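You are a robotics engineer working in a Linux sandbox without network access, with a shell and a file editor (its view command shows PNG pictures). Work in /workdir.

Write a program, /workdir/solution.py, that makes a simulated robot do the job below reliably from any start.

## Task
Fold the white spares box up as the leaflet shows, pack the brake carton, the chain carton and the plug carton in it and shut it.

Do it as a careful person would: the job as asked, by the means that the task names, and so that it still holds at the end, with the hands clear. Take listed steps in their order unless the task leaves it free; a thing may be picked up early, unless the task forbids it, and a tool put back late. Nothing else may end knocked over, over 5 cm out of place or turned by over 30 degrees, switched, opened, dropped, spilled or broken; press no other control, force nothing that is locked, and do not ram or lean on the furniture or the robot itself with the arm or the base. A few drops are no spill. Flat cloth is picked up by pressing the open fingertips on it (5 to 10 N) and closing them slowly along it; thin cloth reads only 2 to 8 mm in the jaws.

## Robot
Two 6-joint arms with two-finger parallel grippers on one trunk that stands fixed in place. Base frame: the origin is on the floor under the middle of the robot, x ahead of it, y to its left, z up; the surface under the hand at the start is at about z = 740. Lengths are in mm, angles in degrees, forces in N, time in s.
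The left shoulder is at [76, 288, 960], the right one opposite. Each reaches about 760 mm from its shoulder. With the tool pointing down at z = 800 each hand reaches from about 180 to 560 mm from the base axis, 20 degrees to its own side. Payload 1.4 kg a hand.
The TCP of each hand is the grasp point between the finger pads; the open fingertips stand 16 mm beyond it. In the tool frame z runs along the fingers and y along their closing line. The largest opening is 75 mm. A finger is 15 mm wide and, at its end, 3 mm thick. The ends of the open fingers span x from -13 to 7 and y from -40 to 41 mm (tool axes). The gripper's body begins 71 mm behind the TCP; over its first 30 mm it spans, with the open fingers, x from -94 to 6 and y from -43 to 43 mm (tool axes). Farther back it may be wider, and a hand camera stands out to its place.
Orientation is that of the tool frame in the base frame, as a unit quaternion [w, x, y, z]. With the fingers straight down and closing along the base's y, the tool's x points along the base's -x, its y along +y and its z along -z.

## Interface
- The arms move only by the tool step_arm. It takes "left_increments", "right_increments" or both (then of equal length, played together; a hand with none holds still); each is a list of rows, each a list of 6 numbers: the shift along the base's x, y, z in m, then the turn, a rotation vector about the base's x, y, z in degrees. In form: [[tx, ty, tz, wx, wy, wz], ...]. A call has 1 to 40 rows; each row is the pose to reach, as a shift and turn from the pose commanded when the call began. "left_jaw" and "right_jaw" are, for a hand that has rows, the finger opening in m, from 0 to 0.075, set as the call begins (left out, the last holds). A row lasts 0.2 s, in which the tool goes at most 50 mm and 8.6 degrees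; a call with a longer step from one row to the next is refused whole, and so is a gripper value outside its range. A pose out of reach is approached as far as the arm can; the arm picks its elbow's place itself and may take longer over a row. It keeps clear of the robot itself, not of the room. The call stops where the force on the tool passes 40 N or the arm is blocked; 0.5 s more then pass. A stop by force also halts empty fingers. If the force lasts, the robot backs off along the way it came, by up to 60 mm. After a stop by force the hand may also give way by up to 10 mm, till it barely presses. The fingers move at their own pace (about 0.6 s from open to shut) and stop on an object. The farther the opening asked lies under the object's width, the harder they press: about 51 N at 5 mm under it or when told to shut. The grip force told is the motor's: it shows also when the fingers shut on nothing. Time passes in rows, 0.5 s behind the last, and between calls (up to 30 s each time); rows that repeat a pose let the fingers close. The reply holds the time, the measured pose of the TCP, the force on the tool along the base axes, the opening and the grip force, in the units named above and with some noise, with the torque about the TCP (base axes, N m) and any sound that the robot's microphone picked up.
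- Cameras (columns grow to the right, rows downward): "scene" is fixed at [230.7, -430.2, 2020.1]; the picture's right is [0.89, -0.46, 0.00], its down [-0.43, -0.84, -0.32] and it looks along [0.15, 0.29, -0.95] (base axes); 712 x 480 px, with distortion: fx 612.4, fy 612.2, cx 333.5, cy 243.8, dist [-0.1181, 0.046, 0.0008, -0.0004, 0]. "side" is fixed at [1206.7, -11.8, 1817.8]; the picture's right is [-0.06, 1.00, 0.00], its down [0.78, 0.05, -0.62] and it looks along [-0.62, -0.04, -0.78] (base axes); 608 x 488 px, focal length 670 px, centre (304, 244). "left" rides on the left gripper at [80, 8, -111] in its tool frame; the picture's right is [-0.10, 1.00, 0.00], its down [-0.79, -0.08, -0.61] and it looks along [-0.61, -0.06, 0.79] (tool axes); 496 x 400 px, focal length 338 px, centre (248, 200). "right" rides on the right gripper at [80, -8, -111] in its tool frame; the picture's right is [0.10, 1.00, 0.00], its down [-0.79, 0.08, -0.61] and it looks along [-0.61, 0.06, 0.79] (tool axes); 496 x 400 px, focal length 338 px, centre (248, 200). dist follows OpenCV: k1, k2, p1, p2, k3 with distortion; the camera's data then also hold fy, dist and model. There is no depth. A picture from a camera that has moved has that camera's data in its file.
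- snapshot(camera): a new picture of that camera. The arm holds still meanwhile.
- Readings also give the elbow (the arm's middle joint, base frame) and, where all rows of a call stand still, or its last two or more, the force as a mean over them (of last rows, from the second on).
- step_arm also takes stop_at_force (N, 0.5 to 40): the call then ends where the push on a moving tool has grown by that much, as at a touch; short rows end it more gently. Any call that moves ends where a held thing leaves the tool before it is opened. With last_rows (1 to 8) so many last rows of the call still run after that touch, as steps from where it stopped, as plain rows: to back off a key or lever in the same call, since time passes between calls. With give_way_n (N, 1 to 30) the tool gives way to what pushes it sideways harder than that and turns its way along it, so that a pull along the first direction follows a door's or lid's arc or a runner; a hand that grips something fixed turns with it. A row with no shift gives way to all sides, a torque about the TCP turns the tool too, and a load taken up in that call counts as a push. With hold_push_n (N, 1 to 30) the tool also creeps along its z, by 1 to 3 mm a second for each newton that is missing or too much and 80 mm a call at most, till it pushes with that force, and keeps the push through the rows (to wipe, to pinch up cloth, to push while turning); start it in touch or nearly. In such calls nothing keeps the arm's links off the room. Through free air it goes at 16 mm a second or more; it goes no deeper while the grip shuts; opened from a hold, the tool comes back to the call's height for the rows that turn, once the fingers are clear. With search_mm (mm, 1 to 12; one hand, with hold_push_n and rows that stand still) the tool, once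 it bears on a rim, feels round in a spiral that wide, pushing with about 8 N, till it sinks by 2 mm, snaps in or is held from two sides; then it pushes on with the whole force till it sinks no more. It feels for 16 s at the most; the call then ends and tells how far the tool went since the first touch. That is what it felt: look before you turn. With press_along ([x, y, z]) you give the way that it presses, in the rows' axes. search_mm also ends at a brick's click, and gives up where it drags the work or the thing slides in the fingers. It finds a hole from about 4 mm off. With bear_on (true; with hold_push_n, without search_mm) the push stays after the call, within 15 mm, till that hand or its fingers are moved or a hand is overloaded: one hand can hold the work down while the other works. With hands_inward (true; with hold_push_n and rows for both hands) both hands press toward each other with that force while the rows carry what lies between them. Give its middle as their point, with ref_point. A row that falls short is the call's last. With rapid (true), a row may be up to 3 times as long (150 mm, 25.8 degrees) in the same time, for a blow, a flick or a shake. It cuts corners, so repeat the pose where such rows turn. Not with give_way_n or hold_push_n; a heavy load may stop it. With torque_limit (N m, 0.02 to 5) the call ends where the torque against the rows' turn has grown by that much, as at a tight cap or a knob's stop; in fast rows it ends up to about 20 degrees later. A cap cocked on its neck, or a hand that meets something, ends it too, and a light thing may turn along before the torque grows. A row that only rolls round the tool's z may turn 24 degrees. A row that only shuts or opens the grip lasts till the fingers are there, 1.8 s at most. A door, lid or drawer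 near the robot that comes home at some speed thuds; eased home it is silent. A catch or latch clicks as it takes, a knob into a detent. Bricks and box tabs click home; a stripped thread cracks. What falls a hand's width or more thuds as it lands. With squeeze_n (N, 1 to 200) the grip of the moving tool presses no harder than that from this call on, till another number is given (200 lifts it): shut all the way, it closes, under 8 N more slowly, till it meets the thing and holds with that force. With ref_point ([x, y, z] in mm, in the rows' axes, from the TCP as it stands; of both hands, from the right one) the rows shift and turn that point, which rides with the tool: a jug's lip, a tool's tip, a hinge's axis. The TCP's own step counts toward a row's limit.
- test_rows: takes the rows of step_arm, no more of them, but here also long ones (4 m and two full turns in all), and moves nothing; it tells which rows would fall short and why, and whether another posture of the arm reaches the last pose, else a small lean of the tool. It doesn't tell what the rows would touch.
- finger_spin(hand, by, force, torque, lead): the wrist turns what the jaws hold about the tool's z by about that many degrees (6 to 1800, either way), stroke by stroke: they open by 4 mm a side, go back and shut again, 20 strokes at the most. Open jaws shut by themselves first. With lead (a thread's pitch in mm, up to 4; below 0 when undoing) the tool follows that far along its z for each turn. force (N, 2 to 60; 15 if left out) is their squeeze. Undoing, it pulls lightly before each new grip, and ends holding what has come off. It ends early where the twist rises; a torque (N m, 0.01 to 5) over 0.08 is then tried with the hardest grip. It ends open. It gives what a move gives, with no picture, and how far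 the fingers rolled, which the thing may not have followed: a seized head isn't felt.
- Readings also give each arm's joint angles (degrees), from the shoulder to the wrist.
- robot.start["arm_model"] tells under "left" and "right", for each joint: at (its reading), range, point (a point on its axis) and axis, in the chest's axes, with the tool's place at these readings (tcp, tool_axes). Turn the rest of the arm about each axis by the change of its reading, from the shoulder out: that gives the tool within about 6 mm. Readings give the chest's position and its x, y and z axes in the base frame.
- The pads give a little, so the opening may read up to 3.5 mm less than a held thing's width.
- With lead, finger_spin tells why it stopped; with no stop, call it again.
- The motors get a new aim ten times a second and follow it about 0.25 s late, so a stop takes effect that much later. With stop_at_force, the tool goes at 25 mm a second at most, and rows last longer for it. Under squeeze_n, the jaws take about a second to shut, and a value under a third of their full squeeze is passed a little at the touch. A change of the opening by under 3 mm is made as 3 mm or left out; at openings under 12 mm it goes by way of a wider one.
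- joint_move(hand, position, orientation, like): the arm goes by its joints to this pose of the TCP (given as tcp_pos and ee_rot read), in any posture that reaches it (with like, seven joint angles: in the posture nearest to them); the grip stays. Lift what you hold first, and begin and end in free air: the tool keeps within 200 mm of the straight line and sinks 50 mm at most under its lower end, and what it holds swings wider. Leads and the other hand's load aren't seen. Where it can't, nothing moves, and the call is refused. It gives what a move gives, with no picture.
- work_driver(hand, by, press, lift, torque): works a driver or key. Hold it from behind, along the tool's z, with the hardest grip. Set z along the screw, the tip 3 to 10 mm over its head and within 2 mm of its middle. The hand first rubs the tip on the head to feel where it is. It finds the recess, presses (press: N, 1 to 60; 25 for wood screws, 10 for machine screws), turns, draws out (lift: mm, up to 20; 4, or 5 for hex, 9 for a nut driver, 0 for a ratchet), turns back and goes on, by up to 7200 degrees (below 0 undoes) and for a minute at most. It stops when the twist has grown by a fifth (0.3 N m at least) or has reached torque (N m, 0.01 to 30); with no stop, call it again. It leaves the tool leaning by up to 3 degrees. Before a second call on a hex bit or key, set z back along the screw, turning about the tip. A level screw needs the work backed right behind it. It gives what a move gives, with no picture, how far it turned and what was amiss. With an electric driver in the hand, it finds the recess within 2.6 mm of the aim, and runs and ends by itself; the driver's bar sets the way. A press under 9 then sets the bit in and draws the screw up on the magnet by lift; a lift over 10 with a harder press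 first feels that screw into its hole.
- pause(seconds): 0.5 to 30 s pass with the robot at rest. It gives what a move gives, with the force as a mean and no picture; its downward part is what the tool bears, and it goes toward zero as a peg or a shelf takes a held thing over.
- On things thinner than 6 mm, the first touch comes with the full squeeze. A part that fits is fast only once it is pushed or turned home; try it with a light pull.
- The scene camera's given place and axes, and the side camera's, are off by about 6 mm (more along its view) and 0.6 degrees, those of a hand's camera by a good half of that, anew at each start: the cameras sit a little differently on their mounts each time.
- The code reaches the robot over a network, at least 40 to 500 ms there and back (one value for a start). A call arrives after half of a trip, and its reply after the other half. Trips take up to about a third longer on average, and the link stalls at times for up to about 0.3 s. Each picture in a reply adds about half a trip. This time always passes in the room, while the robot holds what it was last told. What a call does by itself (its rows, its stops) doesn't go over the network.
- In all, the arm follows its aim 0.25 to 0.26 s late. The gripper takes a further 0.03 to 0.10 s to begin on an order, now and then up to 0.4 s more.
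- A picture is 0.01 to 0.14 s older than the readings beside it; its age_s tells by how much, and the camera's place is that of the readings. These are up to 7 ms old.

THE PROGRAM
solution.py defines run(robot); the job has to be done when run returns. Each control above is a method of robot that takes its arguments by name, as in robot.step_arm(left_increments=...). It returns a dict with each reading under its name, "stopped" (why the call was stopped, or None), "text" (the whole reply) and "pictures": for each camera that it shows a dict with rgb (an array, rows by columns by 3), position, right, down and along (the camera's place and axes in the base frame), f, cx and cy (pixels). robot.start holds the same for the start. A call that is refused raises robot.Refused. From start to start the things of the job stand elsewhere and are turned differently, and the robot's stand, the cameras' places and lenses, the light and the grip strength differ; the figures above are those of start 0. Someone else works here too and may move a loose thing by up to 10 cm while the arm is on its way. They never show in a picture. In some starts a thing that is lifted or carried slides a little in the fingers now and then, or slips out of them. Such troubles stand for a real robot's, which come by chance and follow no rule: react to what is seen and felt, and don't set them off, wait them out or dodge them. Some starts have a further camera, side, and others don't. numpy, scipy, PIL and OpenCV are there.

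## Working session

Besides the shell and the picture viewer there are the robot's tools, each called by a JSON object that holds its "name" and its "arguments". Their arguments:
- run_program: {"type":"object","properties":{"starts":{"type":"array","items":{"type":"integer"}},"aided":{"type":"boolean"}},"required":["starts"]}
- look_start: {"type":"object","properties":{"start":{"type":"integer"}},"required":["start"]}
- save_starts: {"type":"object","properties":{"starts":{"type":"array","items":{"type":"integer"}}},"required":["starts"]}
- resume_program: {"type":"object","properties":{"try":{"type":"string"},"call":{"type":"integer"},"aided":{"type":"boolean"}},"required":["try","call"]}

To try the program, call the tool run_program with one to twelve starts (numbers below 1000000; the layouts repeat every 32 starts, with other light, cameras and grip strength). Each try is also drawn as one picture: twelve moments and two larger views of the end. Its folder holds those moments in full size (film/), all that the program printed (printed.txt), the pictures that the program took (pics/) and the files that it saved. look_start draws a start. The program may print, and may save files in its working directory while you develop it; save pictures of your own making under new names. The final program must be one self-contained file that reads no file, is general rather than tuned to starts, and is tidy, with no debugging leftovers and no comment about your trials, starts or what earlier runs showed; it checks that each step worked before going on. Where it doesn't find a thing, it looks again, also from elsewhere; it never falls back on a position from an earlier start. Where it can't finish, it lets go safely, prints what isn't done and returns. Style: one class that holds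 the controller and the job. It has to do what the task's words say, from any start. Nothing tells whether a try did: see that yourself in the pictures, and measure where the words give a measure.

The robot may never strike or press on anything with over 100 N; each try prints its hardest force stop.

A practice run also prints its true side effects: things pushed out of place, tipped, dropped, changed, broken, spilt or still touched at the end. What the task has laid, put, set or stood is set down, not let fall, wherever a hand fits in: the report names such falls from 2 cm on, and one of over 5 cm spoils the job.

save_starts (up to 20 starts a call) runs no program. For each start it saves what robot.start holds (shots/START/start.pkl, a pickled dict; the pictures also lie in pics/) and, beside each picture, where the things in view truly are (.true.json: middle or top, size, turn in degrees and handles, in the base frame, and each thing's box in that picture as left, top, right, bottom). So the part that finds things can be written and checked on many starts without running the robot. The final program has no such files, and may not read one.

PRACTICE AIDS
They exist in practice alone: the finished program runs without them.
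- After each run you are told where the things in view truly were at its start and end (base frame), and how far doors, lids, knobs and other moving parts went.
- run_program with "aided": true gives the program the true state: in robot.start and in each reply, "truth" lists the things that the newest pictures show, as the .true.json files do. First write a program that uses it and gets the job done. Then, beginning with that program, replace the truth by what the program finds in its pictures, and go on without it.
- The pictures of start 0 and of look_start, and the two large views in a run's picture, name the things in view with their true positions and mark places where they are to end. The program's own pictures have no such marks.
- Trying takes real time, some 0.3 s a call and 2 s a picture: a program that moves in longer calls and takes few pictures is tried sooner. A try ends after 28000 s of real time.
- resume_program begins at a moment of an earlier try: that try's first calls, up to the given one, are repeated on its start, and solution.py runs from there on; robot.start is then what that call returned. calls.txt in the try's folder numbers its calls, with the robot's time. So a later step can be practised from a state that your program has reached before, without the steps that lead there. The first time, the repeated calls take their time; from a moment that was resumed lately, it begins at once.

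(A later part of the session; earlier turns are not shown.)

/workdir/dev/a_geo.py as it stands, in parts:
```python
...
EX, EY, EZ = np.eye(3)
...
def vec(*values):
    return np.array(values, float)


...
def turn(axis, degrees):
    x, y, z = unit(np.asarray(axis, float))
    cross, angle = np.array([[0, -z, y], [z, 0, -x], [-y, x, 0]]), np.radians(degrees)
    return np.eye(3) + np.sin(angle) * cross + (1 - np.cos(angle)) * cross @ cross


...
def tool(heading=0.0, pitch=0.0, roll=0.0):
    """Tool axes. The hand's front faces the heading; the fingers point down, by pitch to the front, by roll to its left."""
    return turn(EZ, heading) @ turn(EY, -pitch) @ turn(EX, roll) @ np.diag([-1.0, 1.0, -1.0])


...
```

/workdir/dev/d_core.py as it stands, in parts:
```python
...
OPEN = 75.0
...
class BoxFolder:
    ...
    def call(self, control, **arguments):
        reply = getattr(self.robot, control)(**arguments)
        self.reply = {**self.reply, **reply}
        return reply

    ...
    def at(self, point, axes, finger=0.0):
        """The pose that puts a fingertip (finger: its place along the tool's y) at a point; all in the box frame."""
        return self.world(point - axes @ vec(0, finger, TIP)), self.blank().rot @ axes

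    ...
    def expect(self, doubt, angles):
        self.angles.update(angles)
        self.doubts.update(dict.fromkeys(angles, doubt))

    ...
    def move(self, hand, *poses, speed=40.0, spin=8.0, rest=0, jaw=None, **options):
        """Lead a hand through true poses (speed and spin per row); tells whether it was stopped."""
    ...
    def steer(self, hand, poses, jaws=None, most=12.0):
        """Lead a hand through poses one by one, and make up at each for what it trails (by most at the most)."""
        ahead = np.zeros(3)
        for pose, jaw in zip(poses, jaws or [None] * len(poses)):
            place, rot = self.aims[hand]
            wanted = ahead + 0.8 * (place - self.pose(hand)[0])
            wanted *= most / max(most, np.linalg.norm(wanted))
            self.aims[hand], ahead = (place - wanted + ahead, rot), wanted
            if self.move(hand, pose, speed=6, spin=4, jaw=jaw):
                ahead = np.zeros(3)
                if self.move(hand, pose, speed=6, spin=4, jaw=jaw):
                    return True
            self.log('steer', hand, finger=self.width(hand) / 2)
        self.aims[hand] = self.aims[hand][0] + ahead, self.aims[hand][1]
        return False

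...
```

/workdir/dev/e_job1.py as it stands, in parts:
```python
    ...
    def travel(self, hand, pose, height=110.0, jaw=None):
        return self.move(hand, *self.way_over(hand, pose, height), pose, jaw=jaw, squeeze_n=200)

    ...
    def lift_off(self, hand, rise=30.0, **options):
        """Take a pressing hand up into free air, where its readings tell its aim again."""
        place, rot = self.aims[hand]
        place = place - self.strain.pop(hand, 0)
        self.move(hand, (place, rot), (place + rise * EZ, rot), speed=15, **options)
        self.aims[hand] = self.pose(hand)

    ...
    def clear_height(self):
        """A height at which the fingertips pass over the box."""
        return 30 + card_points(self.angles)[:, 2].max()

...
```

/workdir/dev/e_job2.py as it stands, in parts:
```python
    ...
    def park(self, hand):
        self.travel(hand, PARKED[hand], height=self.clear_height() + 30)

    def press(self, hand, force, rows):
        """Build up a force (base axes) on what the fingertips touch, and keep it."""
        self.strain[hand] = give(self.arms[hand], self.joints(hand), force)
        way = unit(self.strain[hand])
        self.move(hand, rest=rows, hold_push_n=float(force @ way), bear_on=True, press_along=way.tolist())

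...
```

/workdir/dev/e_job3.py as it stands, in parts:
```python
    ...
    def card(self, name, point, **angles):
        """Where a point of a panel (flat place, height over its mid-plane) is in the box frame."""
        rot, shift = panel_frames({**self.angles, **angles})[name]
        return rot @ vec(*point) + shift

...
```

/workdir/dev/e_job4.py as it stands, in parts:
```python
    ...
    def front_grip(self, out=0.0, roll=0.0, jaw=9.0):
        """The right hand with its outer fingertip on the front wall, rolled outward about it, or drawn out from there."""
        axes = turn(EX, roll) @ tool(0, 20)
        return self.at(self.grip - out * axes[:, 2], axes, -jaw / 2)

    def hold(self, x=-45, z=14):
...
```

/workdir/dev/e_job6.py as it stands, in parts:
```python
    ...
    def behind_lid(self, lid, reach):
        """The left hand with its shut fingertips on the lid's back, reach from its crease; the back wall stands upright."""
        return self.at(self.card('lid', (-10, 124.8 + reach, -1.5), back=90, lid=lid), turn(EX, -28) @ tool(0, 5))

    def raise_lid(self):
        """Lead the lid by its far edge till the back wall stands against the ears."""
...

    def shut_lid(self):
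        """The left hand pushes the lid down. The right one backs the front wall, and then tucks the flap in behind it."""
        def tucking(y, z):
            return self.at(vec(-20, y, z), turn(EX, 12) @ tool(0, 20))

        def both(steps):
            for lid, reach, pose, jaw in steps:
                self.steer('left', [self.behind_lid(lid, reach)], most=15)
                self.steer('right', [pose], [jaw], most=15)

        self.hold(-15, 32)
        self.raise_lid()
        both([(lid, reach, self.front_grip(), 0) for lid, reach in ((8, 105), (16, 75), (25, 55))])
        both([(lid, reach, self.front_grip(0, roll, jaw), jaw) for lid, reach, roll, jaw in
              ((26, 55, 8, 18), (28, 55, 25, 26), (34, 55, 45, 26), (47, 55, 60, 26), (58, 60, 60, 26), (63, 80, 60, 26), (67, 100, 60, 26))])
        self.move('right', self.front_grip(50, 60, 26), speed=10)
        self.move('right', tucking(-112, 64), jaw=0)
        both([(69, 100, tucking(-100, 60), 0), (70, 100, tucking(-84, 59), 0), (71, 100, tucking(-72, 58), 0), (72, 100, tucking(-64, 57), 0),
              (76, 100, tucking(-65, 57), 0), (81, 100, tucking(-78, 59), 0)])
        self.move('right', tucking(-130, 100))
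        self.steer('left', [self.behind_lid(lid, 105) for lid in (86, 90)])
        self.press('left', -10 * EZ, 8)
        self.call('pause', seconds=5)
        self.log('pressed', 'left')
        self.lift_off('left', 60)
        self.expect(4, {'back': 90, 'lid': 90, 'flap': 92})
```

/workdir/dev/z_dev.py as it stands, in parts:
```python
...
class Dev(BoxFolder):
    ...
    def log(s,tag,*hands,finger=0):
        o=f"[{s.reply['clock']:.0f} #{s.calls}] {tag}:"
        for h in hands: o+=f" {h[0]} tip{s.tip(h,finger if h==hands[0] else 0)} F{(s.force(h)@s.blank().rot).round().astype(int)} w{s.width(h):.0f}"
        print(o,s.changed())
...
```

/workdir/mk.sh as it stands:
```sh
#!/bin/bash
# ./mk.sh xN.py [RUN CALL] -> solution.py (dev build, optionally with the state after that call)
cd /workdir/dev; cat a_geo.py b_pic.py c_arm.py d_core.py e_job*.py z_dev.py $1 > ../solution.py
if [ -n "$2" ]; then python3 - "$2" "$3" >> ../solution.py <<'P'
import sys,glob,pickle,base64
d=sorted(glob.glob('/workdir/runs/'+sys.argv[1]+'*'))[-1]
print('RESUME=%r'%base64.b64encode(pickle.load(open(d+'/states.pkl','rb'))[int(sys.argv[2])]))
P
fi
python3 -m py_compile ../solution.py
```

```bash
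cd /workdir && cat dev/e_job1.py dev/e_job2.py
```

```text
    def radial(self, hand, place):
        return bearing(place - self.arms[hand].points[0])

    def leaning(self, hand, place, rot, least=0, most=50):
        """The pose with the least forward lean about the fingertips at which the hand reaches a place."""
        tip, poses = place + TIP * rot[:, 2], []
        for lean in range(least, most + 1, 5):
            leaned = turn(polar(self.radial(hand, place) - 90), lean) @ rot
            poses.append((tip - TIP * leaned[:, 2], leaned))
        return max(poses, key=lambda pose: min(self.leeway(hand, pose), 11))

    def way_over(self, hand, pose, height):
        """Poses that lead a hand to above a pose, with the fingertips no lower than height."""
        def raised(place, rot):
            return self.leaning(hand, place + EZ * max(0.0, TABLE + height + TIP - place[2]), rot)

        way = [raised(*self.aims[hand]), raised(*pose)]
        twists = [wrap(bearing(-rot[:, 0]) - self.radial(hand, place)) for place, rot in way]
        if abs(twists[0] - twists[1]) > 100:
            middle = (way[0][0] + way[1][0]) / 2
            way.insert(1, self.leaning(hand, middle, tool(self.radial(hand, middle) + np.mean(twists))))
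        return way

    def travel(self, hand, pose, height=110.0, jaw=None):
        return self.move(hand, *self.way_over(hand, pose, height), pose, jaw=jaw, squeeze_n=200)

    def study(self, hand, spot=(0, 0, 0)):
        """Look at a spot of the box in several postures, to learn the hand's errors."""
        centre = self.world(spot)
        heading = self.radial(hand, centre)
        for height, back, pitch, roll in ((140, 40, 0, 0), (95, 20, 10, 30), (95, 20, 10, -30), (90, 0, 35, 0)):
            rot = tool(heading, pitch, roll)
            place = centre + height * EZ - back * polar(heading) - TIP * rot[:, 2]
            self.travel(hand, self.leaning(hand, place, rot), height=90, jaw=OPEN)
            self.look(hand)

    def lift_off(self, hand, rise=30.0, **options):
        """Take a pressing hand up into free air, where its readings tell its aim again."""
        place, rot = self.aims[hand]
        place = place - self.strain.pop(hand, 0)
        self.move(hand, (place, rot), (place + rise * EZ, rot), speed=15, **options)
        self.aims[hand] = self.pose(hand)

    def survey(self, hand, spot=(-60, 0), guesses=({},)):
        """Look at the box from above a spot and, if that fails, from higher up."""
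        for rise in (50, 130):
            place = self.world((*spot, self.clear_height() + rise + TIP))
            self.travel(hand, self.leaning(hand, place, tool(self.radial(hand, place))), height=self.clear_height() + 15, jaw=OPEN)
            if self.look(hand, guesses):
                return
            self.disturbed(25, 6)
            self.doubts = {name: 1.5 * doubt for name, doubt in self.doubts.items()}
        raise Unfinished('the box is lost from sight')

    def check(self, hand, guesses=({},)):
        """Look at the box from where the hand is and, if that fails, from above its middle."""
        if not self.look(hand, guesses):
            self.disturbed(15, 4)
            self.survey(hand, guesses=guesses)

    # ------------------------------------------------------------ the side walls

    def astride(self, name, side, pitch=0.0):
        """Poses of jaws that stand across the crease of a side wall.

        The function returned takes a point (out from the crease, up from the table), the roll of the hand in the sense
        of the fold, and which place between the fingertips (out from their middle) is to be at that point."""
        _, point, outward, _ = PANELS[name]
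        outward = vec(*outward, 0)
        upright = tool(bearing(outward) - 90 * side, pitch)

        def pose(out, up, roll=0.0, finger=0.0):
            return self.at(vec(*point, 0) + out * outward + up * EZ, turn(np.cross(outward, EZ), roll) @ upright, side * finger)
        return pose

    def best_astride(self, hand, name, level, furthest):
        """The way to stand across a crease that rolls furthest from a level roll, and how far that is."""
        choices = []
        for side in (1, -1):
            for pitch in (0, 12, -12, 24, -24):
                pose, reached = self.astride(name, side, pitch), None
                for roll in np.linspace(level, furthest, 6):
                    if not self.reaches(hand, pose(18, 12, roll)):
                        break
                    reached = roll
                if reached is not None:
                    choices.append((abs(reached - level) - 0.2 * abs(pitch), reached, pose))
        if not choices:
            raise Unfinished(f'the {name} is out of reach')
        return max(choices, key=lambda choice: choice[0])[1:]

    def prise_up(self, hand, name):
        """One fingertip pins the floor at the crease, the other takes the wall's edge, and the hand rolls the wall up."""
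        roll, pose = self.best_astride(hand, name, -3, 36)
        self.travel(hand, pose(10, 70), height=70, jaw=OPEN)
        self.check(hand)
        span = WALL * np.cos(np.radians(self.angles[name]))
        press = dict(hold_push_n=23, bear_on=True, press_along=DOWN)
        self.move(hand, pose(span / 2, 25, -2.7), pose(span / 2, 6, -2.7), speed=20, jaw=span + 12, squeeze_n=200)
        self.settle(hand, pose(span / 2, 6, -2.7))
        self.move(hand, pose(span / 2, -8, -2.7), speed=2, stop_at_force=5)
        self.move(hand, rest=1, jaw=span)
        self.move(hand, rest=5, **press)
        self.move(hand, rest=1, jaw=10, squeeze_n=13, **press)
        self.log('squeeze', hand)
        place, rot = self.aims[hand]
        outward = self.blank().rot @ vec(*PANELS[name][2], 0)
        pivot = place + TIP * rot[:, 2] - outward * (self.width(hand) / 2 + 3)

        def rolled(angle):
            swing = turn(np.cross(outward, EZ), angle)
            return pivot + swing @ (place - pivot) - (3 + 0.2 * angle) * outward, swing @ rot

        self.move(hand, *map(rolled, np.linspace(0, roll + 3, 6)), speed=6, spin=3, **press)
        self.call('pause', seconds=1.5)
        self.log(f'roll {roll:.0f}', hand)
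        self.lift_off(hand, 40, jaw=self.width(hand) + 12, squeeze_n=200)
        self.move(hand, pose(0, 90), jaw=OPEN)
        before = self.angles[name]
        self.expect(10, {name: before + 12})
        self.disturbed(10, 4)
        self.check(hand, ({}, {name: before}))

    def pinch(self, hand, name, pose, roll):
        """Take a raised side wall by its faces; the hand's roll sets the wall at 90 degrees plus roll."""
        wall, across, fingers = (polar(angle)[:2] for angle in (self.angles[name], roll, 90 + roll))
        skew = 24 * wall @ across
        jaw = abs(skew) + 19
        middle = 24 * wall + (0, CARD / 2) + skew / 2 * across
        middle = middle + fingers * max(0.0, 4 - middle[1] + jaw / 2 * abs(across[1])) / fingers[1]
        self.travel(hand, pose(*middle + 60 * fingers, roll), height=self.clear_height(), jaw=jaw)
        self.move(hand, pose(*middle + 28 * fingers, roll))
        self.settle(hand, pose(*middle + 28 * fingers, roll), within=1.5)
        self.move(hand, pose(*middle, roll), speed=10)
        self.move(hand, rest=1, jaw=0, squeeze_n=200)
        self.log('pinched', hand)
        self.disturbed(3, 2)
        return 0.2 < self.width(hand) < 7

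    @staticmethod
    def wall_grip(roll):
        """Where the fingertips hold a side wall (out from its crease, up from the table)."""
        return 22 * polar(90 + roll)[:2] + (0, CARD / 2 - 1)

    def swing_wall(self, hand, pose, start, end):
        self.move(hand, *(pose(*self.wall_grip(roll), roll) for roll in np.linspace(start, end, 6)), spin=6)

    def release_wall(self, hand, name, pose, roll, angle):
        self.move(hand, rest=1, jaw=44, squeeze_n=200)
        self.move(hand, pose(*self.wall_grip(roll) + 40 * polar(90 + roll)[:2], roll), pose(0, 100), jaw=44)
        self.move(hand, rest=1, jaw=OPEN)
        self.log('let go')
        self.expect(12, {name: angle})
        self.disturbed(6, 3)
        self.check(hand, ({}, {name: angle - 25}))

    def bend_wall(self, name):
        """Pinch a raised side wall and bend it far over, so that it springs back to square."""
        start, pose = float(np.clip(self.angles[name] - 70, -32, 0)), self.astride(name, -PANELS[name][2][0])
        held = self.pinch('left', name, pose, start)
        if held:
            self.swing_wall('left', pose, start, 62)
            self.call('pause', seconds=2)
            self.settle('left', pose(*self.wall_grip(62), 62), within=2, tries=1)
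            self.call('pause', seconds=4)
            self.log(f'over {start:.0f}', 'left')
            self.swing_wall('left', pose, 62, 0)
            self.expect(10, {ear: -12 for ear in CREASES if PANELS[ear][0] == name})
        self.release_wall('left', name, pose, 0 if held else start, 87 if held else self.angles[name])

    # ------------------------------------------------------------ moving the box

    def clearance(self, points, place, far):
        """How far the box at a place (x, y, yaw) keeps from the board and from the borders of the free table."""
        points = vec(*place[:2], 0) + points[points[:, 2] < 45] @ turn(EZ, place[2]).T
        on_board = np.abs((points - self.board.centre) @ turn(EZ, self.board.yaw))[:, :2] - BOARD / 2
        return min(on_board.max(1).min(), far - points[:, 0].max(), points[:, 0].min() - 125, 640 - points[:, 1].max())

    def free_place(self, x, y, yaw):
        """The place nearest to the given one, further to the left, that is clear of the board."""
        points = card_points(self.angles)
        return next((vec(x, y + extra, yaw) for extra in range(0, 160, 5) if self.clearance(points, (x, y + extra, yaw), 2000) > 18),
                    vec(x, y + 160, yaw))

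    def way_to(self, goal):
        """Places that lead the box to a goal over the free table."""
        points, start = card_points(self.angles), self.state[PLACE].copy()
        far = max(FAR + 20, (start[0] + (points @ turn(EZ, start[2]).T)[:, 0]).max() + 15)
        first = self.clearance(points, start, far)

        def through(*stops):
            stops = [start, *stops, goal]
            return np.vstack([np.linspace(a, b, 2 + int(np.abs((b - a) * (0.04, 0.04, 0.15)).max()))[1:] for a, b in zip(stops, stops[1:])])

        def cost(way):
            tight = min(self.clearance(points, place, far) for place in way)
            return 50 * max(0.0, min(first, 15) - tight) + np.linalg.norm(np.diff(np.vstack([start, way])[:, :2], axis=0), axis=1).sum()

        ways = [through()]
        for x in (310, 350, 390, 430):
            for y in (170, 230, 290):
                ways += [through(vec(x, y, start[2])), through(vec(x, y, start[2]), vec(x, y, goal[2]))]
        return min(ways, key=cost)

    def slide(self, hand, way):
        """Slide the box along places; the wall in the hand is lifted a little meanwhile."""
        blank, (place, rot) = self.blank(), self.pose(hand)
        self.aims[hand] = place, rot

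        def held(rise):
            swing = self.blank().rot @ blank.rot.T
            return self.blank().origin + swing @ (place - blank.origin) + rise * EZ, swing @ rot

        poses = [held(10), *(held(10) for self.state[PLACE] in way)]
        self.move(hand, *poses, speed=20, spin=5)
        self.settle(hand, poses[-1], within=3, tries=2)
        self.move(hand, held(1))
        self.log(f'carried {self.state[PLACE]}', hand)

    def carry(self, hand, goal, walls=SIDES, sides=(1, -1)):
        """Take the box by a raised side wall and slide it to a goal (x, y, yaw), with new grips as the wrist needs them."""
        for _ in range(4):
            if np.abs((self.state[PLACE] - goal) / (15, 15, 6)).max() < 1:
                return
            way, start, choices = self.way_to(goal), self.state[PLACE].copy(), []
            for name in walls:
                roll = float(np.clip(self.angles[name] - 70, -32, SQUARE))
                for side, pitch in ((side, pitch) for side in sides for pitch in (0, 20, -20) if self.angles[name] > 18):
                    pose = self.astride(name, side, pitch)
                    if not self.reaches(hand, pose(*self.wall_grip(roll), roll)):
                        continue
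                    poses = []
                    for self.state[PLACE] in way:
                        poses.append(pose(*self.wall_grip(SQUARE), SQUARE))
                        if not self.reaches(hand, poses[-1]) or poses[-1][0][0] < NEAR:
                            poses.pop()
                            break
                    self.state[PLACE] = start
                    choices.append((len(poses) - abs(pitch) / 30, name, pose, roll, poses))
            _, name, pose, roll, poses = max(choices, key=lambda choice: choice[0], default=(0, 0, 0, 0, []))
            if not poses:
                raise Unfinished('the box cannot be moved to where both hands reach it')
            if self.pinch(hand, name, pose, roll):
                self.swing_wall(hand, pose, roll, SQUARE)
                roll = SQUARE
                self.slide(hand, way[:len(poses)])
            self.release_wall(hand, name, pose, roll, max(self.angles[name], 40))

    def clear_height(self):
        """A height at which the fingertips pass over the box."""
        return 30 + card_points(self.angles)[:, 2].max()

    def raise_side(self, name):
        for _ in range(9):
            if self.angles[name] > 27:
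                return
            self.prise_up('left', name)
        raise Unfinished(f'the {name} does not come up')

    def fold_sides(self):
        self.raise_side('left side')
        self.carry('left', self.free_place(350, 255, -78))
        for name in SIDES:
            self.raise_side(name)
            for _ in range(3):
                if self.angles[name] < 83:
                    self.bend_wall(name)

    # ------------------------------------------------------------ one hand pins the card

    def park(self, hand):
        self.travel(hand, PARKED[hand], height=self.clear_height() + 30)

    def press(self, hand, force, rows):
        """Build up a force (base axes) on what the fingertips touch, and keep it."""
        self.strain[hand] = give(self.arms[hand], self.joints(hand), force)
        way = unit(self.strain[hand])
        self.move(hand, rest=rows, hold_push_n=float(force @ way), bear_on=True, press_along=way.tolist())

    def pin(self, hand, spot, lean, toward, twist, force=15):
        """Press a spot of the card on the table with the shut fingertips, and keep it pressed.

        The fingers lean toward, and the hand is twisted to, bearings that count from the arm's own."""
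        tip = self.world((*spot, CARD))
        radial = self.radial(hand, tip)
        rot = turn(polar(radial + toward - 90), lean) @ tool(radial + twist)
        place = tip - TIP * rot[:, 2]
        self.travel(hand, (place + (self.clear_height() - CARD) * EZ, rot), height=self.clear_height() + 20, jaw=0)
        self.settle(hand, self.aims[hand], within=3, tries=1)
        self.move(hand, (place + 12 * EZ, rot), speed=20)
        self.move(hand, (place - 20 * EZ, rot), speed=4, stop_at_force=6)
        self.press(hand, -force * EZ, 8)
        self.log('pinned', hand)
        self.disturbed(8, 2)

    def unpin(self, hand):
        self.lift_off(hand, 35)
        self.disturbed(6, 2)
        self.park(hand)

    # ------------------------------------------------------------ the ears

    def ear_pose(self, hand, name, style, angle, rise=0.0):
        """The pose in which a hand's shut fingers stand behind an ear that is folded to an angle.

        As far as the wrist lets it, the hand's front faces the ear's end (facing 1) or its crease (-1)."""
        (_, point, outward, _), (facing, twists, lean, roll) = PANELS[name], style
        (rot, shift), (square, _) = (panel_frames({**self.angles, name: a})[name] for a in (angle, 90))
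        touch = self.world(rot @ vec(np.sign(OUTLINES[name][0, 0]) * 143, point[1] + 42 * outward[1], -CARD / 2) + shift)
        along, square, inward = (self.blank().rot @ v for v in (rot @ vec(*outward, 0), square @ vec(*outward, 0), rot[:, 2]))
        radial = self.radial(hand, touch)
        twist = wrap(bearing(square) + 90 - 90 * facing - radial) + wrap(bearing(along) - bearing(square))
        axes = turn(polar(radial), roll) @ tool(radial + np.clip(twist, *twists))
        _, axes = self.leaning(hand, touch - 12 * inward + (rise - 5) * EZ, axes, lean)
        corners = SHUT_FINGERS @ axes.T
        lead = corners[np.argmax(corners @ inward)]
        tip = touch - (lead @ inward) * inward - 0.5 * (lead @ along) * along + (rise - 21) * EZ
        return tip - TIP * axes[:, 2], axes

    def fold_ear(self, hand, name, style, view):
        """Sweep an ear round far past square, so that it stays folded; the other hand holds the box."""
        def behind(angle, rise=0.0):
            return self.ear_pose(hand, name, style, angle, rise)

        self.survey(hand, view)
        start, wall = self.angles[name] - 20, PANELS[name][0]
        self.travel(hand, behind(start, 40), height=90, jaw=0)
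        self.settle(hand, behind(start, 40), within=2, tries=2)
        self.move(hand, behind(start, -6), speed=15)
        self.log('ear start', hand)
        self.move(hand, *(behind(angle, np.interp(angle, (60, 120), (-6, 0))) for angle in np.linspace(start, 146, 11)), speed=15)
        self.settle(hand, behind(146), within=2, tries=1)
        self.call('pause', seconds=4)
        self.log('ear over', hand, OTHER[hand])
        self.move(hand, behind(120), behind(100), behind(80, 10), behind(70, 75), speed=20)
        self.expect(12, {name: 78})
        self.expect(5, {wall: self.angles[wall]})
        self.disturbed(6, 2)
        self.survey(hand, view, ({}, {name: 45}))
        self.log('ear done')

    def fold_front_ears(self):
        for name, place, view in (('left front ear', (455, 240, -15), (0, -140)), ('right front ear', (410, 245, -37), (50, -130))):
            self.carry('left', self.free_place(*place), ['left side'])
            if not self.mounts['right']:
                self.park('left')
                self.study('right', (10, -125, 0))
            self.pin('left', (0, 50), 15, -90, -30, 18)
            self.fold_ear('right', name, (-1, (-100, 95), 20, 0), view)
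            self.park('right')
            self.lift_off('left', 35)
```

```bash
cd /workdir && cat dev/e_job3.py dev/x1.py; cat runs/075*/printed.txt | cut -c1-150
```

```text
    # ------------------------------------------------------------ the front wall

    def card(self, name, point, **angles):
        """Where a point of a panel (flat place, height over its mid-plane) is in the box frame."""
        rot, shift = panel_frames({**self.angles, **angles})[name]
        return rot @ vec(*point) + shift

    def swung(self, pose, point, axis, angle):
        """A pose turned about a line of the box frame."""
        pivot, swing = self.world(point), turn(self.blank().rot @ axis, angle)
        return pivot + swing @ (pose[0] - pivot), swing @ pose[1]

    def crease_front(self):
        """Take the box by its right wall and tip it forward, so that the table bends the front wall up."""
        pose = self.astride('right side', 1)
        if self.pinch('left', 'right side', pose, SQUARE):
            place, rot = self.aims['left'] = self.pose('left')
            way = [self.swung((place + 2 * EZ, rot), (0, -76.5, 3), EX, angle) for angle in range(0, 61, 4)]
            while len(way) > 1 and not self.allowed('left', way):
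                way.pop()
            self.move('left', *way, spin=5)
            self.call('pause', seconds=4)
            self.log(f'tipped {4 * len(way) - 4}', 'left')
            self.move('left', *way[::-1], (place, rot), spin=5)
            self.log('back', 'left')
            self.expect(15, {'front': 20})
        self.release_wall('left', 'right side', pose, SQUARE, 87)
        self.survey('left', (-60, -110), ({}, {'front': 5}))
        self.log('front')

    def front_pose(self, y, z, roll, finger):
        """The right hand across the front wall, with a place between its fingertips at (y, z)."""
        return self.at((30, y, z), tool(0, 0, roll), finger)

    def roll_front(self):
        """The inner finger pushes the front panels up and over the ears; the outer one then backs the front wall."""
        def under(front, jaw, roll):
            edge = self.card('inner', (0, -178, -CARD / 2), front=front)[1:]
            y, z = edge + 15 * polar(-max(front, 106 - roll))[:2] - 3 * polar(roll)[:2]
            return self.front_pose(y, z, roll, jaw / 2)

        def over(top, inner, low=None):
            tip = self.card('inner', (0, -163, -CARD / 2), front=90, top=top, inner=inner)[1:]
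            span = 50 * polar(38)[:2] if low is None else tip - (-79, low)
            return self.front_pose(*tip - 3 * (top < 60) * unit(span), bearing(span), np.linalg.norm(span) / 2), np.linalg.norm(span)

        front = self.angles['front']
        place, rot = under(front - 10, 0, 18)
        self.travel('right', (place + 30 * EZ, rot), height=self.clear_height(), jaw=0)
        self.settle('right', (place, rot), within=2)
        fronts = np.linspace(front, 88, 6)
        jaws, rolls = np.interp(fronts, (35, 65), (0, 50)), np.interp(fronts, (30, 70), (18, 38))
        self.steer('right', [under(*step) for step in zip(fronts, jaws, rolls)], list(jaws))
        steps = [over(*step) for step in ((20, 0), (45, 0), (68, 0), (88, 2, 24), (90, 25, 20), (90, 45, 18))]
        steps += [(self.front_pose(-80, z, 1, -jaw / 2), jaw) for z, jaw in ((16, 32), (10, 34), (7, 30))]
        self.steer('right', *map(list, zip(*steps)))
        self.move('right', rest=2, jaw=0)
        self.log('shut', 'right')
        for squeeze in (20, 10, 7, 4):
            self.move('right', rest=3, jaw=0, squeeze_n=squeeze)
        self.move('right', rest=2, jaw=24, squeeze_n=200)
        self.aims['right'] = self.pose('right')
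        self.move('right', self.front_pose(-73.5, 100, 10, 0))
        self.log('open', 'right')
        self.expect(4, {'front': 90, 'top': 80, 'inner': 100, 'left front ear': 90, 'right front ear': 90})

    def seat_front(self):
        """Press on the rolled wall with both fingertips till its tabs click home."""
        def top(z):
            return self.leaning('right', *self.at(vec(0, -70.5, z), tool(90)), 10)

        self.travel('right', top(70), height=80, jaw=70)
        self.settle('right', top(70))
        self.steer('right', [top(z) for z in (62, 57, 53, 49)], most=6)
        self.press('right', -16 * EZ, 8)
        self.lift_off('right', 40)
def job(s):
    L='left'
    s.move('right',PARKED['right'])
    s.state[PLACE]=s.truth_box(); s.verbose=False
    b=s.T['spares board']; s.board=SimpleNamespace(centre=vec(*b['centre']),yaw=b['yaw'])
    s.study(L)
    s.fold_sides(); s.log('sides')
    s.fold_front_ears()
    s.crease_front()
    s.pin('left',(-30,40),20,-125,0)
    s.survey('right',(40,-170))
    s.crease_inner()
[843 #498] held: r tip[-14.9 -74.6  34. ] F[3 4 2] w9 wt=80 iw=100 box(401, 161, 9, 0)
[850 #500] lid up: l tip[ -8.4  83.3 165.3] F[-1  1 -2] w0 bw=84 lid=6
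[851 #501] steer: l tip[ -9.4  65.4 155.6] F[2 1 1] w0 bw=90
[852 #502] steer: r tip[-15.8 -69.6  33.3] F[-1  0  4] w9 
[854 #503] steer: l tip[ -8.8  58.4 122.1] F[-1  3  3] w0 lbe=90 lid=15
[855 #504] steer: r tip[-15.4 -69.8  33.1] F[-6 -5  4] w9 
[856 #505] steer: l tip[-10.3  57.6  99.5] F[-1  3  2] w0 lid=22
[857 #506] steer: r tip[-15.6 -69.4  33. ] F[-6 -7  4] w9 
[858 #507] steer: l tip[-10.2  56.6  99. ] F[0 4 2] w0 lid=23
[858 #508] steer: r tip[-16.6 -65.8  29.4] F[ 6  4 -1] w19 lid=16 box(403, 153, 10, 0)
[859 #509] steer: l tip[-10.   53.6  98.2] F[-1  2  1] w0 lid=19
[861 #510] steer: r tip[-16.2 -59.7  36.3] F[ 6  2 -1] w26  box(402, 154, 10, 0)
[862 #511] steer: l tip[-9.9 49.6 95.5] F[-3  3  3] w0 lid=24 box(403, 154, 10, 0)
[863 #512] steer: r tip[-15.2 -61.6  44.5] F[ 3 -1 -1] w26 lid=29 box(402, 158, 10, 1)
[864 #513] steer: l tip[-8.2 38.8 87.6] F[-1  3  3] w0 lid=44 box(403, 158, 9, 1)
[866 #514] steer: r tip[-11.1 -61.6  54.8] F[ 3 -2 -1] w26 rbe=90 lid=50 box(403, 166, 10, 2)
[867 #515] steer: l tip[-9.3 26.7 82.5] F[-4  3  1] w0 lid=59 box(403, 166, 10, 0)
[868 #516] steer: r tip[-15.6 -63.8  56.5] F[3 1 0] w26 iw=99 box(403, 165, 10, 0)
[870 #517] steer: l tip[-10.9   7.9  86.2] F[-3  3  0] w0 lid=63 box(403, 163, 10, 0)
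[870 #518] steer: r tip[-15.2 -64.9  54.5] F[-3 -2  3] w26 
[872 #519] steer: l tip[-10.1 -13.   90. ] F[-3  4  2] w0 lid=66 flap=57 box(404, 163, 9, 0)
[873 #520] steer: r tip[-14.9 -65.2  54.4] F[-2 -2  3] w26  box(405, 162, 9, 0)
[877 #523] steer: l tip[ -8.9 -15.9  87.7] F[0 1 3] w0 lid=68 box(406, 160, 9, 0)
[878 #524] steer: r tip[ -18.9 -100.8   60.6] F[-4 -3  1] w0 
[879 #525] steer: l tip[ -9.4 -17.4  84.9] F[0 1 2] w0 lid=69 box(405, 160, 9, 0)
[880 #526] steer: r tip[-21.1 -90.9  57.4] F[-4 -7  0] w0 flap=62
[881 #527] steer: l tip[ -9.8 -17.1  83.8] F[2 1 4] w0 lid=70 flap=60
[882 #528] steer: r tip[-22.7 -85.1  52.8] F[-5 -9 -3] w0 flap=70 box(404, 160, 9, 0)
[883 #529] steer: l tip[-10.4 -16.5  83.3] F[-2  3  6] w0 
[884 #530] steer: r tip[-23.6 -69.8  54.7] F[-7 -9 -2] w0 flap=95 box(404, 161, 9, 0)
[885 #531] steer: l tip[-10.8 -18.5  77.7] F[-5  7 14] w0 lid=73 flap=96 box(404, 162, 8, 0)
[886 #532] steer: r tip[-22.6 -67.6  56. ] F[-2 -3  0] w0 
[887 #533] steer: l tip[-11.7 -21.6  74.5] F[ 1 13 28] w0 wt=90 iw=90 box(405, 159, 8, 0)
[888 #534] steer: r tip[-20.5 -76.8  56.9] F[ 4  4 -2] w0 wt=91 iw=88 box(407, 153, 8, 0)
[890 #536] steer: l tip[-10.4 -40.2  72.1] F[ 0  9 26] w0 fw=89 flap=95 box(409, 139, 8, 0)
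[891 #537] steer: l tip[-13.  -39.6  68.8] F[ 0 10 32] w0 wt=92 iw=87
[899 #539] pressed: l tip[ -9.7 -46.1  75.3] F[ 0  7 17] w0  box(410, 134, 8, 0)
[918 #544] end: bw=50 rbe=86 lbe=88 lid=42 flap=58 box(416, 107, 12, 0)
```

```bash
cd /workdir && python3 - <<'E'
import re
p='dev/e_job6.py'; t=open(p).read()
i=t.index('    def shut_lid(self):')
t=t[:i]+'''    def lower_lid(self):
        """The left hand pushes the lid down till its wings are in the box; the right one backs the front wall meanwhile."""
        self.hold(-15, 32)
        self.raise_lid()
        steps = [(lid, reach, 0, 0) for lid, reach in ((8, 105), (16, 75), (25, 55))]
        steps += [(26, 55, 8, 18), (28, 55, 25, 26), (34, 55, 45, 26), (47, 55, 60, 26), (58, 60, 60, 26), (63, 80, 60, 26), (67, 100, 60, 26)]
        for lid, reach, roll, jaw in steps:
            self.steer('left', [self.behind_lid(lid, reach)], most=15)
            self.steer('right', [self.front_grip(0, roll, max(jaw, 9))], [jaw], most=15)
        self.move('right', self.front_grip(50, 60, 26), speed=10)

    def tuck_flap(self):
        """The right fingertips push the flap in over the front wall, and the left ones lower it behind that wall."""
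        def post(y, z):
            return self.at(vec(-20, y, z), turn(EX, 12) @ tool(0, 20))

        self.move('right', post(-112, 64), jaw=0)
        self.steer('left', [self.behind_lid(69, 100), self.behind_lid(71, 100)], most=15)
        self.steer('right', [post(y, 59) for y in (-100, -84, -72, -62, -58, -58)], most=25)
        self.steer('left', [self.behind_lid(lid, 100) for lid in (74, 77, 80)], most=8)
        self.steer('right', [post(-78, 59)])
        self.move('right', post(-130, 100))

    def press_lid(self):
        self.steer('left', [self.behind_lid(lid, 105) for lid in (86, 90)], most=6)
        self.press('left', -10 * EZ, 8)
        self.call('pause', seconds=5)
        self.log('pressed', 'left')
        self.lift_off('left', 60)
        self.expect(4, {'back': 90, 'lid': 90, 'flap': 92})
'''
open(p,'w').write(t)
E
cat > dev/x2.py <<'E'
def job(s):
    s.verbose=True
    s.tuck_flap(); s.press_lid(); s.park('left'); s.park('right'); s.call('pause',seconds=10); s.call('snapshot',camera='side'); s.log('end')
E
grep -n "^52[0-3]" runs/075*/calls.txt | cut -c1-120; ./mk.sh x2.py 075 521
```

```text
520:520 872.6 s step_arm
521:521 874.3 s step_arm
522:522 876.1 s step_arm
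523:523 876.9 s step_arm
```

{"name": "resume_program", "arguments": {"try": "075_start4", "call": 521, "aided": true}}

```text
start 4: the program ran to its end; ended at 919 s after 23 calls; force stops 0; side effects: none; picture: runs/076_start4/film.png
truly, at the start (base frame, mm): white spares box middle [410.0, 186.0, 741.0], turned -98.0 degrees; brake carton middle [234.0, -101.0, 762.0], turned -72.0 degrees; white spares box inside top [412.0, 186.0, 743.0], turned -98.0 degrees; chain carton middle [316.0, -80.0, 761.0], turned -82.0 degrees; plug carton middle [399.0, -60.0, 763.0], turned -73.0 degrees; spares board middle [311.0, -82.0, 746.0], turned -76.0 degrees; white spares box front wall middle [310.0, 201.0, 741.0], turned to -0.0 degrees (shut 90.0, open 0.0); white spares box right front ear middle [291.0, 82.0, 741.0], turned to -0.0 degrees (shut 90.0, open 0.0); white spares box wall top middle [283.0, 205.0, 741.0], turned to -0.0 degrees (shut 90.0, open 0.0); white spares box inner wall middle [257.0, 208.0, 741.0], turned to -0.0 degrees (shut 90.0, open 0.0); white spares box right side middle [393.0, 67.0, 741.0], turned to 0.0 degrees (shut 90.0, open 0.0); white spares box left front ear middle [326.0, 320.0, 741.0], turned to -0.0 degrees (shut 90.0, open 0.0); white spares box left side middle [427.0, 305.0, 741.0], turned to 0.0 degrees (shut 90.0, open 0.0); white spares box back wall middle [510.0, 171.0, 741.0], turned to -0.0 degrees (shut 90.0, open 0.0); white spares box right back ear middle [492.0, 52.0, 741.0], turned to 0.0 degrees (shut 90.0, open 0.0); white spares box left back ear middle [527.0, 291.0, 741.0], turned to 0.0 degrees (shut 90.0, open 0.0)
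truly, at the end (base frame, mm): white spares box middle [417.0, 107.0, 742.0], turned 10.0 degrees; brake carton middle [234.0, -101.0, 762.0], turned -72.0 degrees; white spares box inside top [417.0, 109.0, 743.0], turned 10.0 degrees; chain carton middle [316.0, -81.0, 761.0], turned -82.0 degrees; plug carton middle [399.0, -60.0, 763.0], turned -73.0 degrees; white spares box lid flap middle [402.0, 190.0, 931.0], turned to 58.6 degrees (shut 90.0, open 0.0); white spares box lid middle [399.0, 210.0, 850.0], turned to 42.4 degrees (shut 90.0, open 0.0); white spares box left lid wing middle [312.0, 176.0, 852.0], turned to 93.4 degrees (shut 90.0, open 0.0); white spares box right lid wing middle [492.0, 208.0, 852.0], turned to 93.0 degrees (shut 90.0, open 0.0); white spares box back wall middle [401.0, 198.0, 760.0], turned to 50.0 degrees (shut 90.0, open 0.0); white spares box left back ear middle [336.0, 168.0, 765.0], turned to 88.2 degrees (shut 90.0, open 0.0); white spares box right back ear middle [472.0, 193.0, 766.0], turned to 86.8 degrees (shut 90.0, open 0.0); orange t-shirt middle [603.0, -252.0, 775.0], its own corners (two of the hem, then the upper outer ends) [[598.0, -333.0, 742.0], [580.0, -257.0, 741.0], [701.0, -236.0, 741.0], [530.0, -313.0, 743.0]], the middle of its top edge [656.0, -160.0, 742.0], 17% lying open
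truly, parts that move: white spares box front wall turns from 90 (shut) to 0 (open) degrees: -0 at the start, -0 to 89.8 on the way, 89.4 at the end; white spares box right front ear turns from 90 (shut) to 0 (open) degrees: -0 at the start, -0 to -0 on the way, -0 at the end; white spares box wall top turns from 90 (shut) to 0 (open) degrees: -0 at the start, -0 to 94.9 on the way, 94.9 at the end; white spares box inner wall turns from 90 (shut) to 0 (open) degrees: -0 at the start, -0 to 100.2 on the way, 84.2 at the end; white spares box right side turns from 90 (shut) to 0 (open) degrees: 0 at the start, 0 to 89.8 on the way, 89.8 at the end; white spares box left front ear turns from 90 (shut) to 0 (open) degrees: -0 at the start, -0 to -0 on the way, -0 at the end; white spares box left side turns from 90 (shut) to 0 (open) degrees: 0 at the start, 0 to 91.5 on the way, 91.5 at the end; white spares box back wall turns from 90 (shut) to 0 (open) degrees: -0 at the start, -0 to 90.6 on the way, 50 at the end
[877 #523] steer: l tip[ -9.1 -15.8  87.8] F[-1  1  2] w0 lid=68 box(405, 161, 9, 0)
[878 #524] steer: l tip[ -9.3 -17.4  83.1] F[-3  2  2] w0 lid=70
[879 #525] steer: r tip[ -20.5 -100.7   59.1] F[ 0 -1  1] w0 
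[880 #526] steer: r tip[-20.9 -90.8  57.7] F[-5 -6 -1] w0 flap=61
[881 #527] steer: r tip[-22.5 -84.8  53.4] F[-4 -9 -3] w0 flap=71
[882 #528] steer: r tip[-22.7 -67.8  55.9] F[-6 -8 -2] w0 flap=98
[884 #529] steer: r tip[-18.9 -53.3  62.1] F[-4 -6  1] w0 bw=89 lid=74 flap=93 box(407, 174, 5, 0)
[884 #530] steer: r tip[-18.2 -53.5  60.2] F[ 4  3 -1] w0 bw=88 lid=76 flap=92 box(407, 174, 4, 0)
[885 #531] steer: l tip[-10.2 -17.6  81.7] F[-3  6 10] w0 bw=90 lid=74 flap=94
[886 #532] steer: l tip[-10.9 -20.3  80.4] F[ 0 11 22] w0 wt=87 iw=92 bw=91 flap=95 box(407, 173, 4, 0)
[887 #533] steer: l tip[-12.1 -23.8  75. ] F[-1 15 31] w0 wt=93 iw=87 box(409, 169, 4, 0)
[888 #534] steer: r tip[-18.8 -71.1  60.3] F[ 5  4 -1] w0 wt=95 iw=84 box(410, 158, 4, 0)
[890 #536] steer: l tip[ -9.6 -43.2  76.2] F[ 0  6 25] w0 rs=90 box(413, 148, 3, 0)
[891 #537] steer: l tip[-12.1 -42.8  72.9] F[-2 10 31] w0 
[899 #539] pressed: l tip[ -9.3 -47.7  78.6] F[ 0  7 16] w0  box(413, 144, 3, 0)
[919 #544] end: bw=50 rbe=87 lbe=88 lid=42 flap=59 box(417, 107, 10, 0)
```

```bash
cd /workdir && cat > dev/e_job6.py <<'E'

    # ------------------------------------------------------------ shutting the lid

    def on_lid(self, point):
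        """The open left hand with one fingertip at a point; the other one is lower and further back."""
        return self.at(point, turn(EX, -28) @ tool(0, 5), -OPEN / 2)

    def behind_lid(self, lid, reach):
        """The left fingertip on the lid's back, reach from its crease; the back wall stands upright."""
        return self.on_lid(self.card('lid', (-10, 124.8 + reach, -1.5), back=90, lid=lid))

    def backing(self, lid):
        """One left fingertip on the lowered lid, the other behind the back wall."""
        return self.behind_lid(lid, 65 / np.sin(np.radians(lid)))

    def raise_lid(self):
        """Lead the lid by its far edge till the back wall stands against the ears."""
        def behind_edge(back, lid, off=0.0, rise=0.0):
            return self.on_lid(self.card('lid', (-10, 268, 0), back=back, lid=lid) + turn(EX, -28) @ vec(0, 10 + off, rise - 22))

        back, lid = self.angles['back'], self.angles['lid']
        self.travel('left', behind_edge(back, lid, 40, 30), height=self.clear_height() + 35, jaw=OPEN)
        self.move('left', behind_edge(back, lid, 25), *(behind_edge(angle, lid) for angle in np.linspace(back, 90, 8)), speed=15)
        self.log('lid up', 'left', finger=-OPEN / 2)

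    def lower_lid(self):
        """The left hand pushes the lid down till its wings are in the box; the right one backs the front wall meanwhile."""
        self.hold(-15, 32)
        self.raise_lid()
        steps = [(lid, reach, 0, 0) for lid, reach in ((8, 105), (16, 75), (25, 55))]
        steps += [(26, 55, 8, 18), (28, 55, 25, 26), (34, 55, 45, 26), (47, 55, 60, 26), (58, 60, 60, 26), (63, 66, 60, 26), (67, 69, 60, 26)]
        for lid, reach, roll, jaw in steps:
            self.steer('left', [self.behind_lid(lid, reach)], most=15)
            self.steer('right', [self.front_grip(0, roll, max(jaw, 9))], [jaw], most=15)
        self.move('right', self.front_grip(50, 60, 26), speed=10)

    def tuck_flap(self):
        """The right fingertips push the flap in over the front wall, and the left ones lower it behind that wall."""
        def post(y, z):
            return self.at(vec(-20, y, z), turn(EX, 12) @ tool(0, 20))

        self.move('right', post(-118, 66), jaw=0)
        self.steer('left', [self.backing(67)] * 2, most=8)
        self.steer('right', [post(y, 59) for y in (-100, -84, -72, -62, -58, -58)], most=25)
        self.steer('left', [self.backing(lid) for lid in (72, 76, 79)], most=8)
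        self.steer('right', [post(-66, 59)])
        self.steer('left', [self.backing(83)], most=8)
        self.move('right', post(-90, 62), post(-130, 100))

    def press_lid(self):
        self.steer('left', [self.backing(lid) for lid in (87, 91, 93)], most=6)
        self.call('pause', seconds=5)
        self.log('pressed', 'left', finger=-OPEN / 2)
        self.lift_off('left', 70)
        self.expect(4, {'back': 90, 'lid': 90, 'flap': 92})
E
sed -i "s/self.log('steer', hand, finger=self.width(hand) \/ 2)/self.log('steer', hand, finger=self.width(hand) \/ 2 * (-1 if self.width(hand) > 72 else 1))/" dev/d_core.py
cat > dev/x2.py <<'E'
def job(s):
    s.verbose=True
    s.lower_lid(); s.tuck_flap(); s.press_lid(); s.park('left'); s.park('right'); s.call('pause',seconds=10); s.call('snapshot',camera='side'); s.log('end')
E
./mk.sh x2.py 074 492
```

```text
(no output)
```

{"name": "resume_program", "arguments": {"try": "074_start4", "call": 492, "aided": true}}

```text
start 4: the program ran to its end; ended at 916 s after 53 calls; force stops 0; side effects: none; picture: runs/077_start4/film.png
truly, at the start (base frame, mm): white spares box middle [410.0, 186.0, 741.0], turned -98.0 degrees; brake carton middle [234.0, -101.0, 762.0], turned -72.0 degrees; white spares box inside top [412.0, 186.0, 743.0], turned -98.0 degrees; chain carton middle [316.0, -80.0, 761.0], turned -82.0 degrees; plug carton middle [399.0, -60.0, 763.0], turned -73.0 degrees; spares board middle [311.0, -82.0, 746.0], turned -76.0 degrees; white spares box front wall middle [310.0, 201.0, 741.0], turned to -0.0 degrees (shut 90.0, open 0.0); white spares box right front ear middle [291.0, 82.0, 741.0], turned to -0.0 degrees (shut 90.0, open 0.0); white spares box wall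 top middle [283.0, 205.0, 741.0], turned to -0.0 degrees (shut 90.0, open 0.0); white spares box inner wall middle [257.0, 208.0, 741.0], turned to -0.0 degrees (shut 90.0, open 0.0); white spares box right side middle [393.0, 67.0, 741.0], turned to 0.0 degrees (shut 90.0, open 0.0); white spares box left front ear middle [326.0, 320.0, 741.0], turned to -0.0 degrees (shut 90.0, open 0.0); white spares box left side middle [427.0, 305.0, 741.0], turned to 0.0 degrees (shut 90.0, open 0.0); white spares box back wall middle [510.0, 171.0, 741.0], turned to -0.0 degrees (shut 90.0, open 0.0); white spares box right back ear middle [492.0, 52.0, 741.0], turned to 0.0 degrees (shut 90.0, open 0.0); white spares box left back ear middle [527.0, 291.0, 741.0], turned to 0.0 degrees (shut 90.0, open 0.0)
truly, at the end (base frame, mm): white spares box middle [403.0, 158.0, 741.0], turned 9.0 degrees; brake carton middle [234.0, -101.0, 762.0], turned -72.0 degrees; white spares box inside top [403.0, 160.0, 743.0], turned 9.0 degrees; chain carton middle [316.0, -81.0, 761.0], turned -82.0 degrees; plug carton middle [399.0, -60.0, 763.0], turned -73.0 degrees; white spares box left back ear middle [324.0, 220.0, 765.0], turned to 89.5 degrees (shut 90.0, open 0.0); white spares box back wall middle [391.0, 235.0, 766.0], turned to 87.5 degrees (shut 90.0, open 0.0); white spares box right back ear middle [461.0, 241.0, 766.0], turned to 89.6 degrees (shut 90.0, open 0.0); white spares box lid middle [402.0, 165.0, 787.0], turned to 94.3 degrees (shut 90.0, open 0.0); white spares box left side middle [308.0, 144.0, 766.0], turned to 91.5 degrees (shut 90.0, open 0.0); white spares box right lid wing middle [493.0, 177.0, 769.0], turned to 92.1 degrees (shut 90.0, open 0.0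); white spares box right side middle [499.0, 173.0, 766.0], turned to 89.5 degrees (shut 90.0, open 0.0); orange t-shirt middle [603.0, -252.0, 775.0], its own corners (two of the hem, then the upper outer ends) [[598.0, -333.0, 742.0], [580.0, -257.0, 741.0], [701.0, -236.0, 741.0], [530.0, -313.0, 743.0]], the middle of its top edge [656.0, -160.0, 742.0], 17% lying open
truly, parts that move: white spares box front wall turns from 90 (shut) to 0 (open) degrees: -0 at the start, -0 to 89.9 on the way, 89.5 at the end; white spares box right front ear turns from 90 (shut) to 0 (open) degrees: -0 at the start, -0 to -0 on the way, -0 at the end; white spares box wall top turns from 90 (shut) to 0 (open) degrees: -0 at the start, -0 to 80.6 on the way, 79.9 at the end; white spares box inner wall turns from 90 (shut) to 0 (open) degrees: -0 at the start, -0 to 100.2 on the way, 99.1 at the end; white spares box right side turns from 90 (shut) to 0 (open) degrees: 0 at the start, 0 to 89.5 on the way, 89.5 at the end; white spares box left front ear turns from 90 (shut) to 0 (open) degrees: -0 at the start, -0 to -0 on the way, -0 at the end; white spares box left side turns from 90 (shut) to 0 (open) degrees: 0 at the start, 0 to 91.5 on the way, 91.5 at the end; white spares box back wall turns from 90 (shut) to 0 (open) degrees: -0 at the start, -0 to 90.5 on the way, 87.5 at the end
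rbe=90 lid=16
[855 #504] steer: r tip[-15.4 -69.8  33. ] F[-5 -5  4] w9 
[856 #505] steer: l tip[ -9.7  55.8 100.1] F[-1  2  4] w75 lid=25
[857 #506] steer: r tip[-15.6 -69.5  33. ] F[-7 -5  4] w9 
[858 #507] steer: l tip[-9.5 55.  99.4] F[-4  1  4] w75 lid=26
[859 #508] steer: r tip[-16.8 -65.8  29.6] F[ 5  4 -1] w19 lid=18 box(403, 153, 10, 0)
[860 #509] steer: l tip[-9.8 54.1 98.9] F[0 3 2] w75 lid=20
[861 #510] steer: r tip[-16.  -58.7  36.9] F[ 3  0 -2] w26 lid=21 box(403, 155, 10, 0)
[862 #511] steer: l tip[-9.2 48.4 95.7] F[0 4 3] w75 lid=28
[864 #512] steer: r tip[-14.8 -61.7  45.3] F[ 3 -1 -1] w26 lid=31 box(402, 158, 11, 1)
[865 #513] steer: l tip[-7.9 37.9 87.4] F[-1  3  3] w75 lid=46 box(403, 158, 10, 1)
[866 #514] steer: r tip[-11.4 -60.8  55.7] F[ 0 -2  4] w26 iw=99 lid=50 box(403, 166, 10, 0)
[867 #515] steer: l tip[-8.8 27.8 83.1] F[1 3 3] w75 lid=59
[868 #516] steer: r tip[-15.3 -64.3  56.1] F[-1  0  3] w26  box(403, 165, 10, 0)
[869 #517] steer: l tip[-9.7 19.3 79.6] F[4 1 1] w75 lid=64 box(403, 163, 10, 0)
[870 #518] steer: r tip[-14.9 -65.2  54.1] F[-2 -2  2] w26 
[871 #519] steer: l tip[-8.8 14.7 77.9] F[-2  4  4] w75 lid=66 box(403, 162, 10, 0)
[871 #520] steer: r tip[-15.2 -65.5  53.7] F[ 1 -2  1] w26 
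[876 #523] steer: l tip[-9.1 12.9 78.2] F[3 2 0] w75  box(403, 161, 10, 0)
[876 #524] steer: l tip[-9.1 12.9 78.1] F[4 1 0] w75 
[878 #525] steer: r tip[ -19.5 -100.5   59.1] F[-4 -3  1] w0  box(403, 160, 10, 0)
[879 #526] steer: r tip[-20.7 -89.3  58.1] F[-5 -7 -1] w0 flap=61
[880 #527] steer: r tip[-21.6 -83.2  54.4] F[-4 -8 -2] w0 lid=66 flap=73
[882 #528] steer: r tip[-23.6 -70.5  54.6] F[-7 -9 -3] w0 lid=63 flap=97 box(403, 157, 9, 0)
[883 #529] steer: r tip[-24.2 -67.3  57. ] F[ -7 -13  -3] w0 flap=101
[884 #530] steer: r tip[-24.6 -67.2  56.8] F[ -7 -13  -2] w0 bw=89 lid=64 flap=100
[884 #531] steer: l tip[-10.5  11.3  77.5] F[ 0  8 12] w75 lid=66 flap=99
[885 #532] steer: l tip[-9.9 11.7 68.1] F[1 4 6] w75 bw=86 lid=78 flap=98 box(403, 158, 9, 0)
[886 #533] steer: l tip[-9.9 11.9 65.8] F[-3  6 13] w75 lid=80
[888 #534] steer: r tip[-21.3 -68.4  57. ] F[ 6  5 -1] w0 lid=83 flap=92
[888 #535] steer: l tip[-9.1 11.7 60.8] F[0 2 9] w75 lid=84 rw=92
[890 #537] steer: l tip[-8.9 11.4 56.5] F[0 1 5] w75 lid=88 flap=90
[891 #538] steer: l tip[-9.1 11.2 50.3] F[0 0 4] w75 bw=87 lid=93 flap=86
[892 #539] steer: l tip[-8.8 11.1 49.3] F[-3  1  4] w75 lid=94
[897 #540] pressed: l tip[-8.6 11.2 49.1] F[-2  1  5] w75 flap=85
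[916 #545] end:
```

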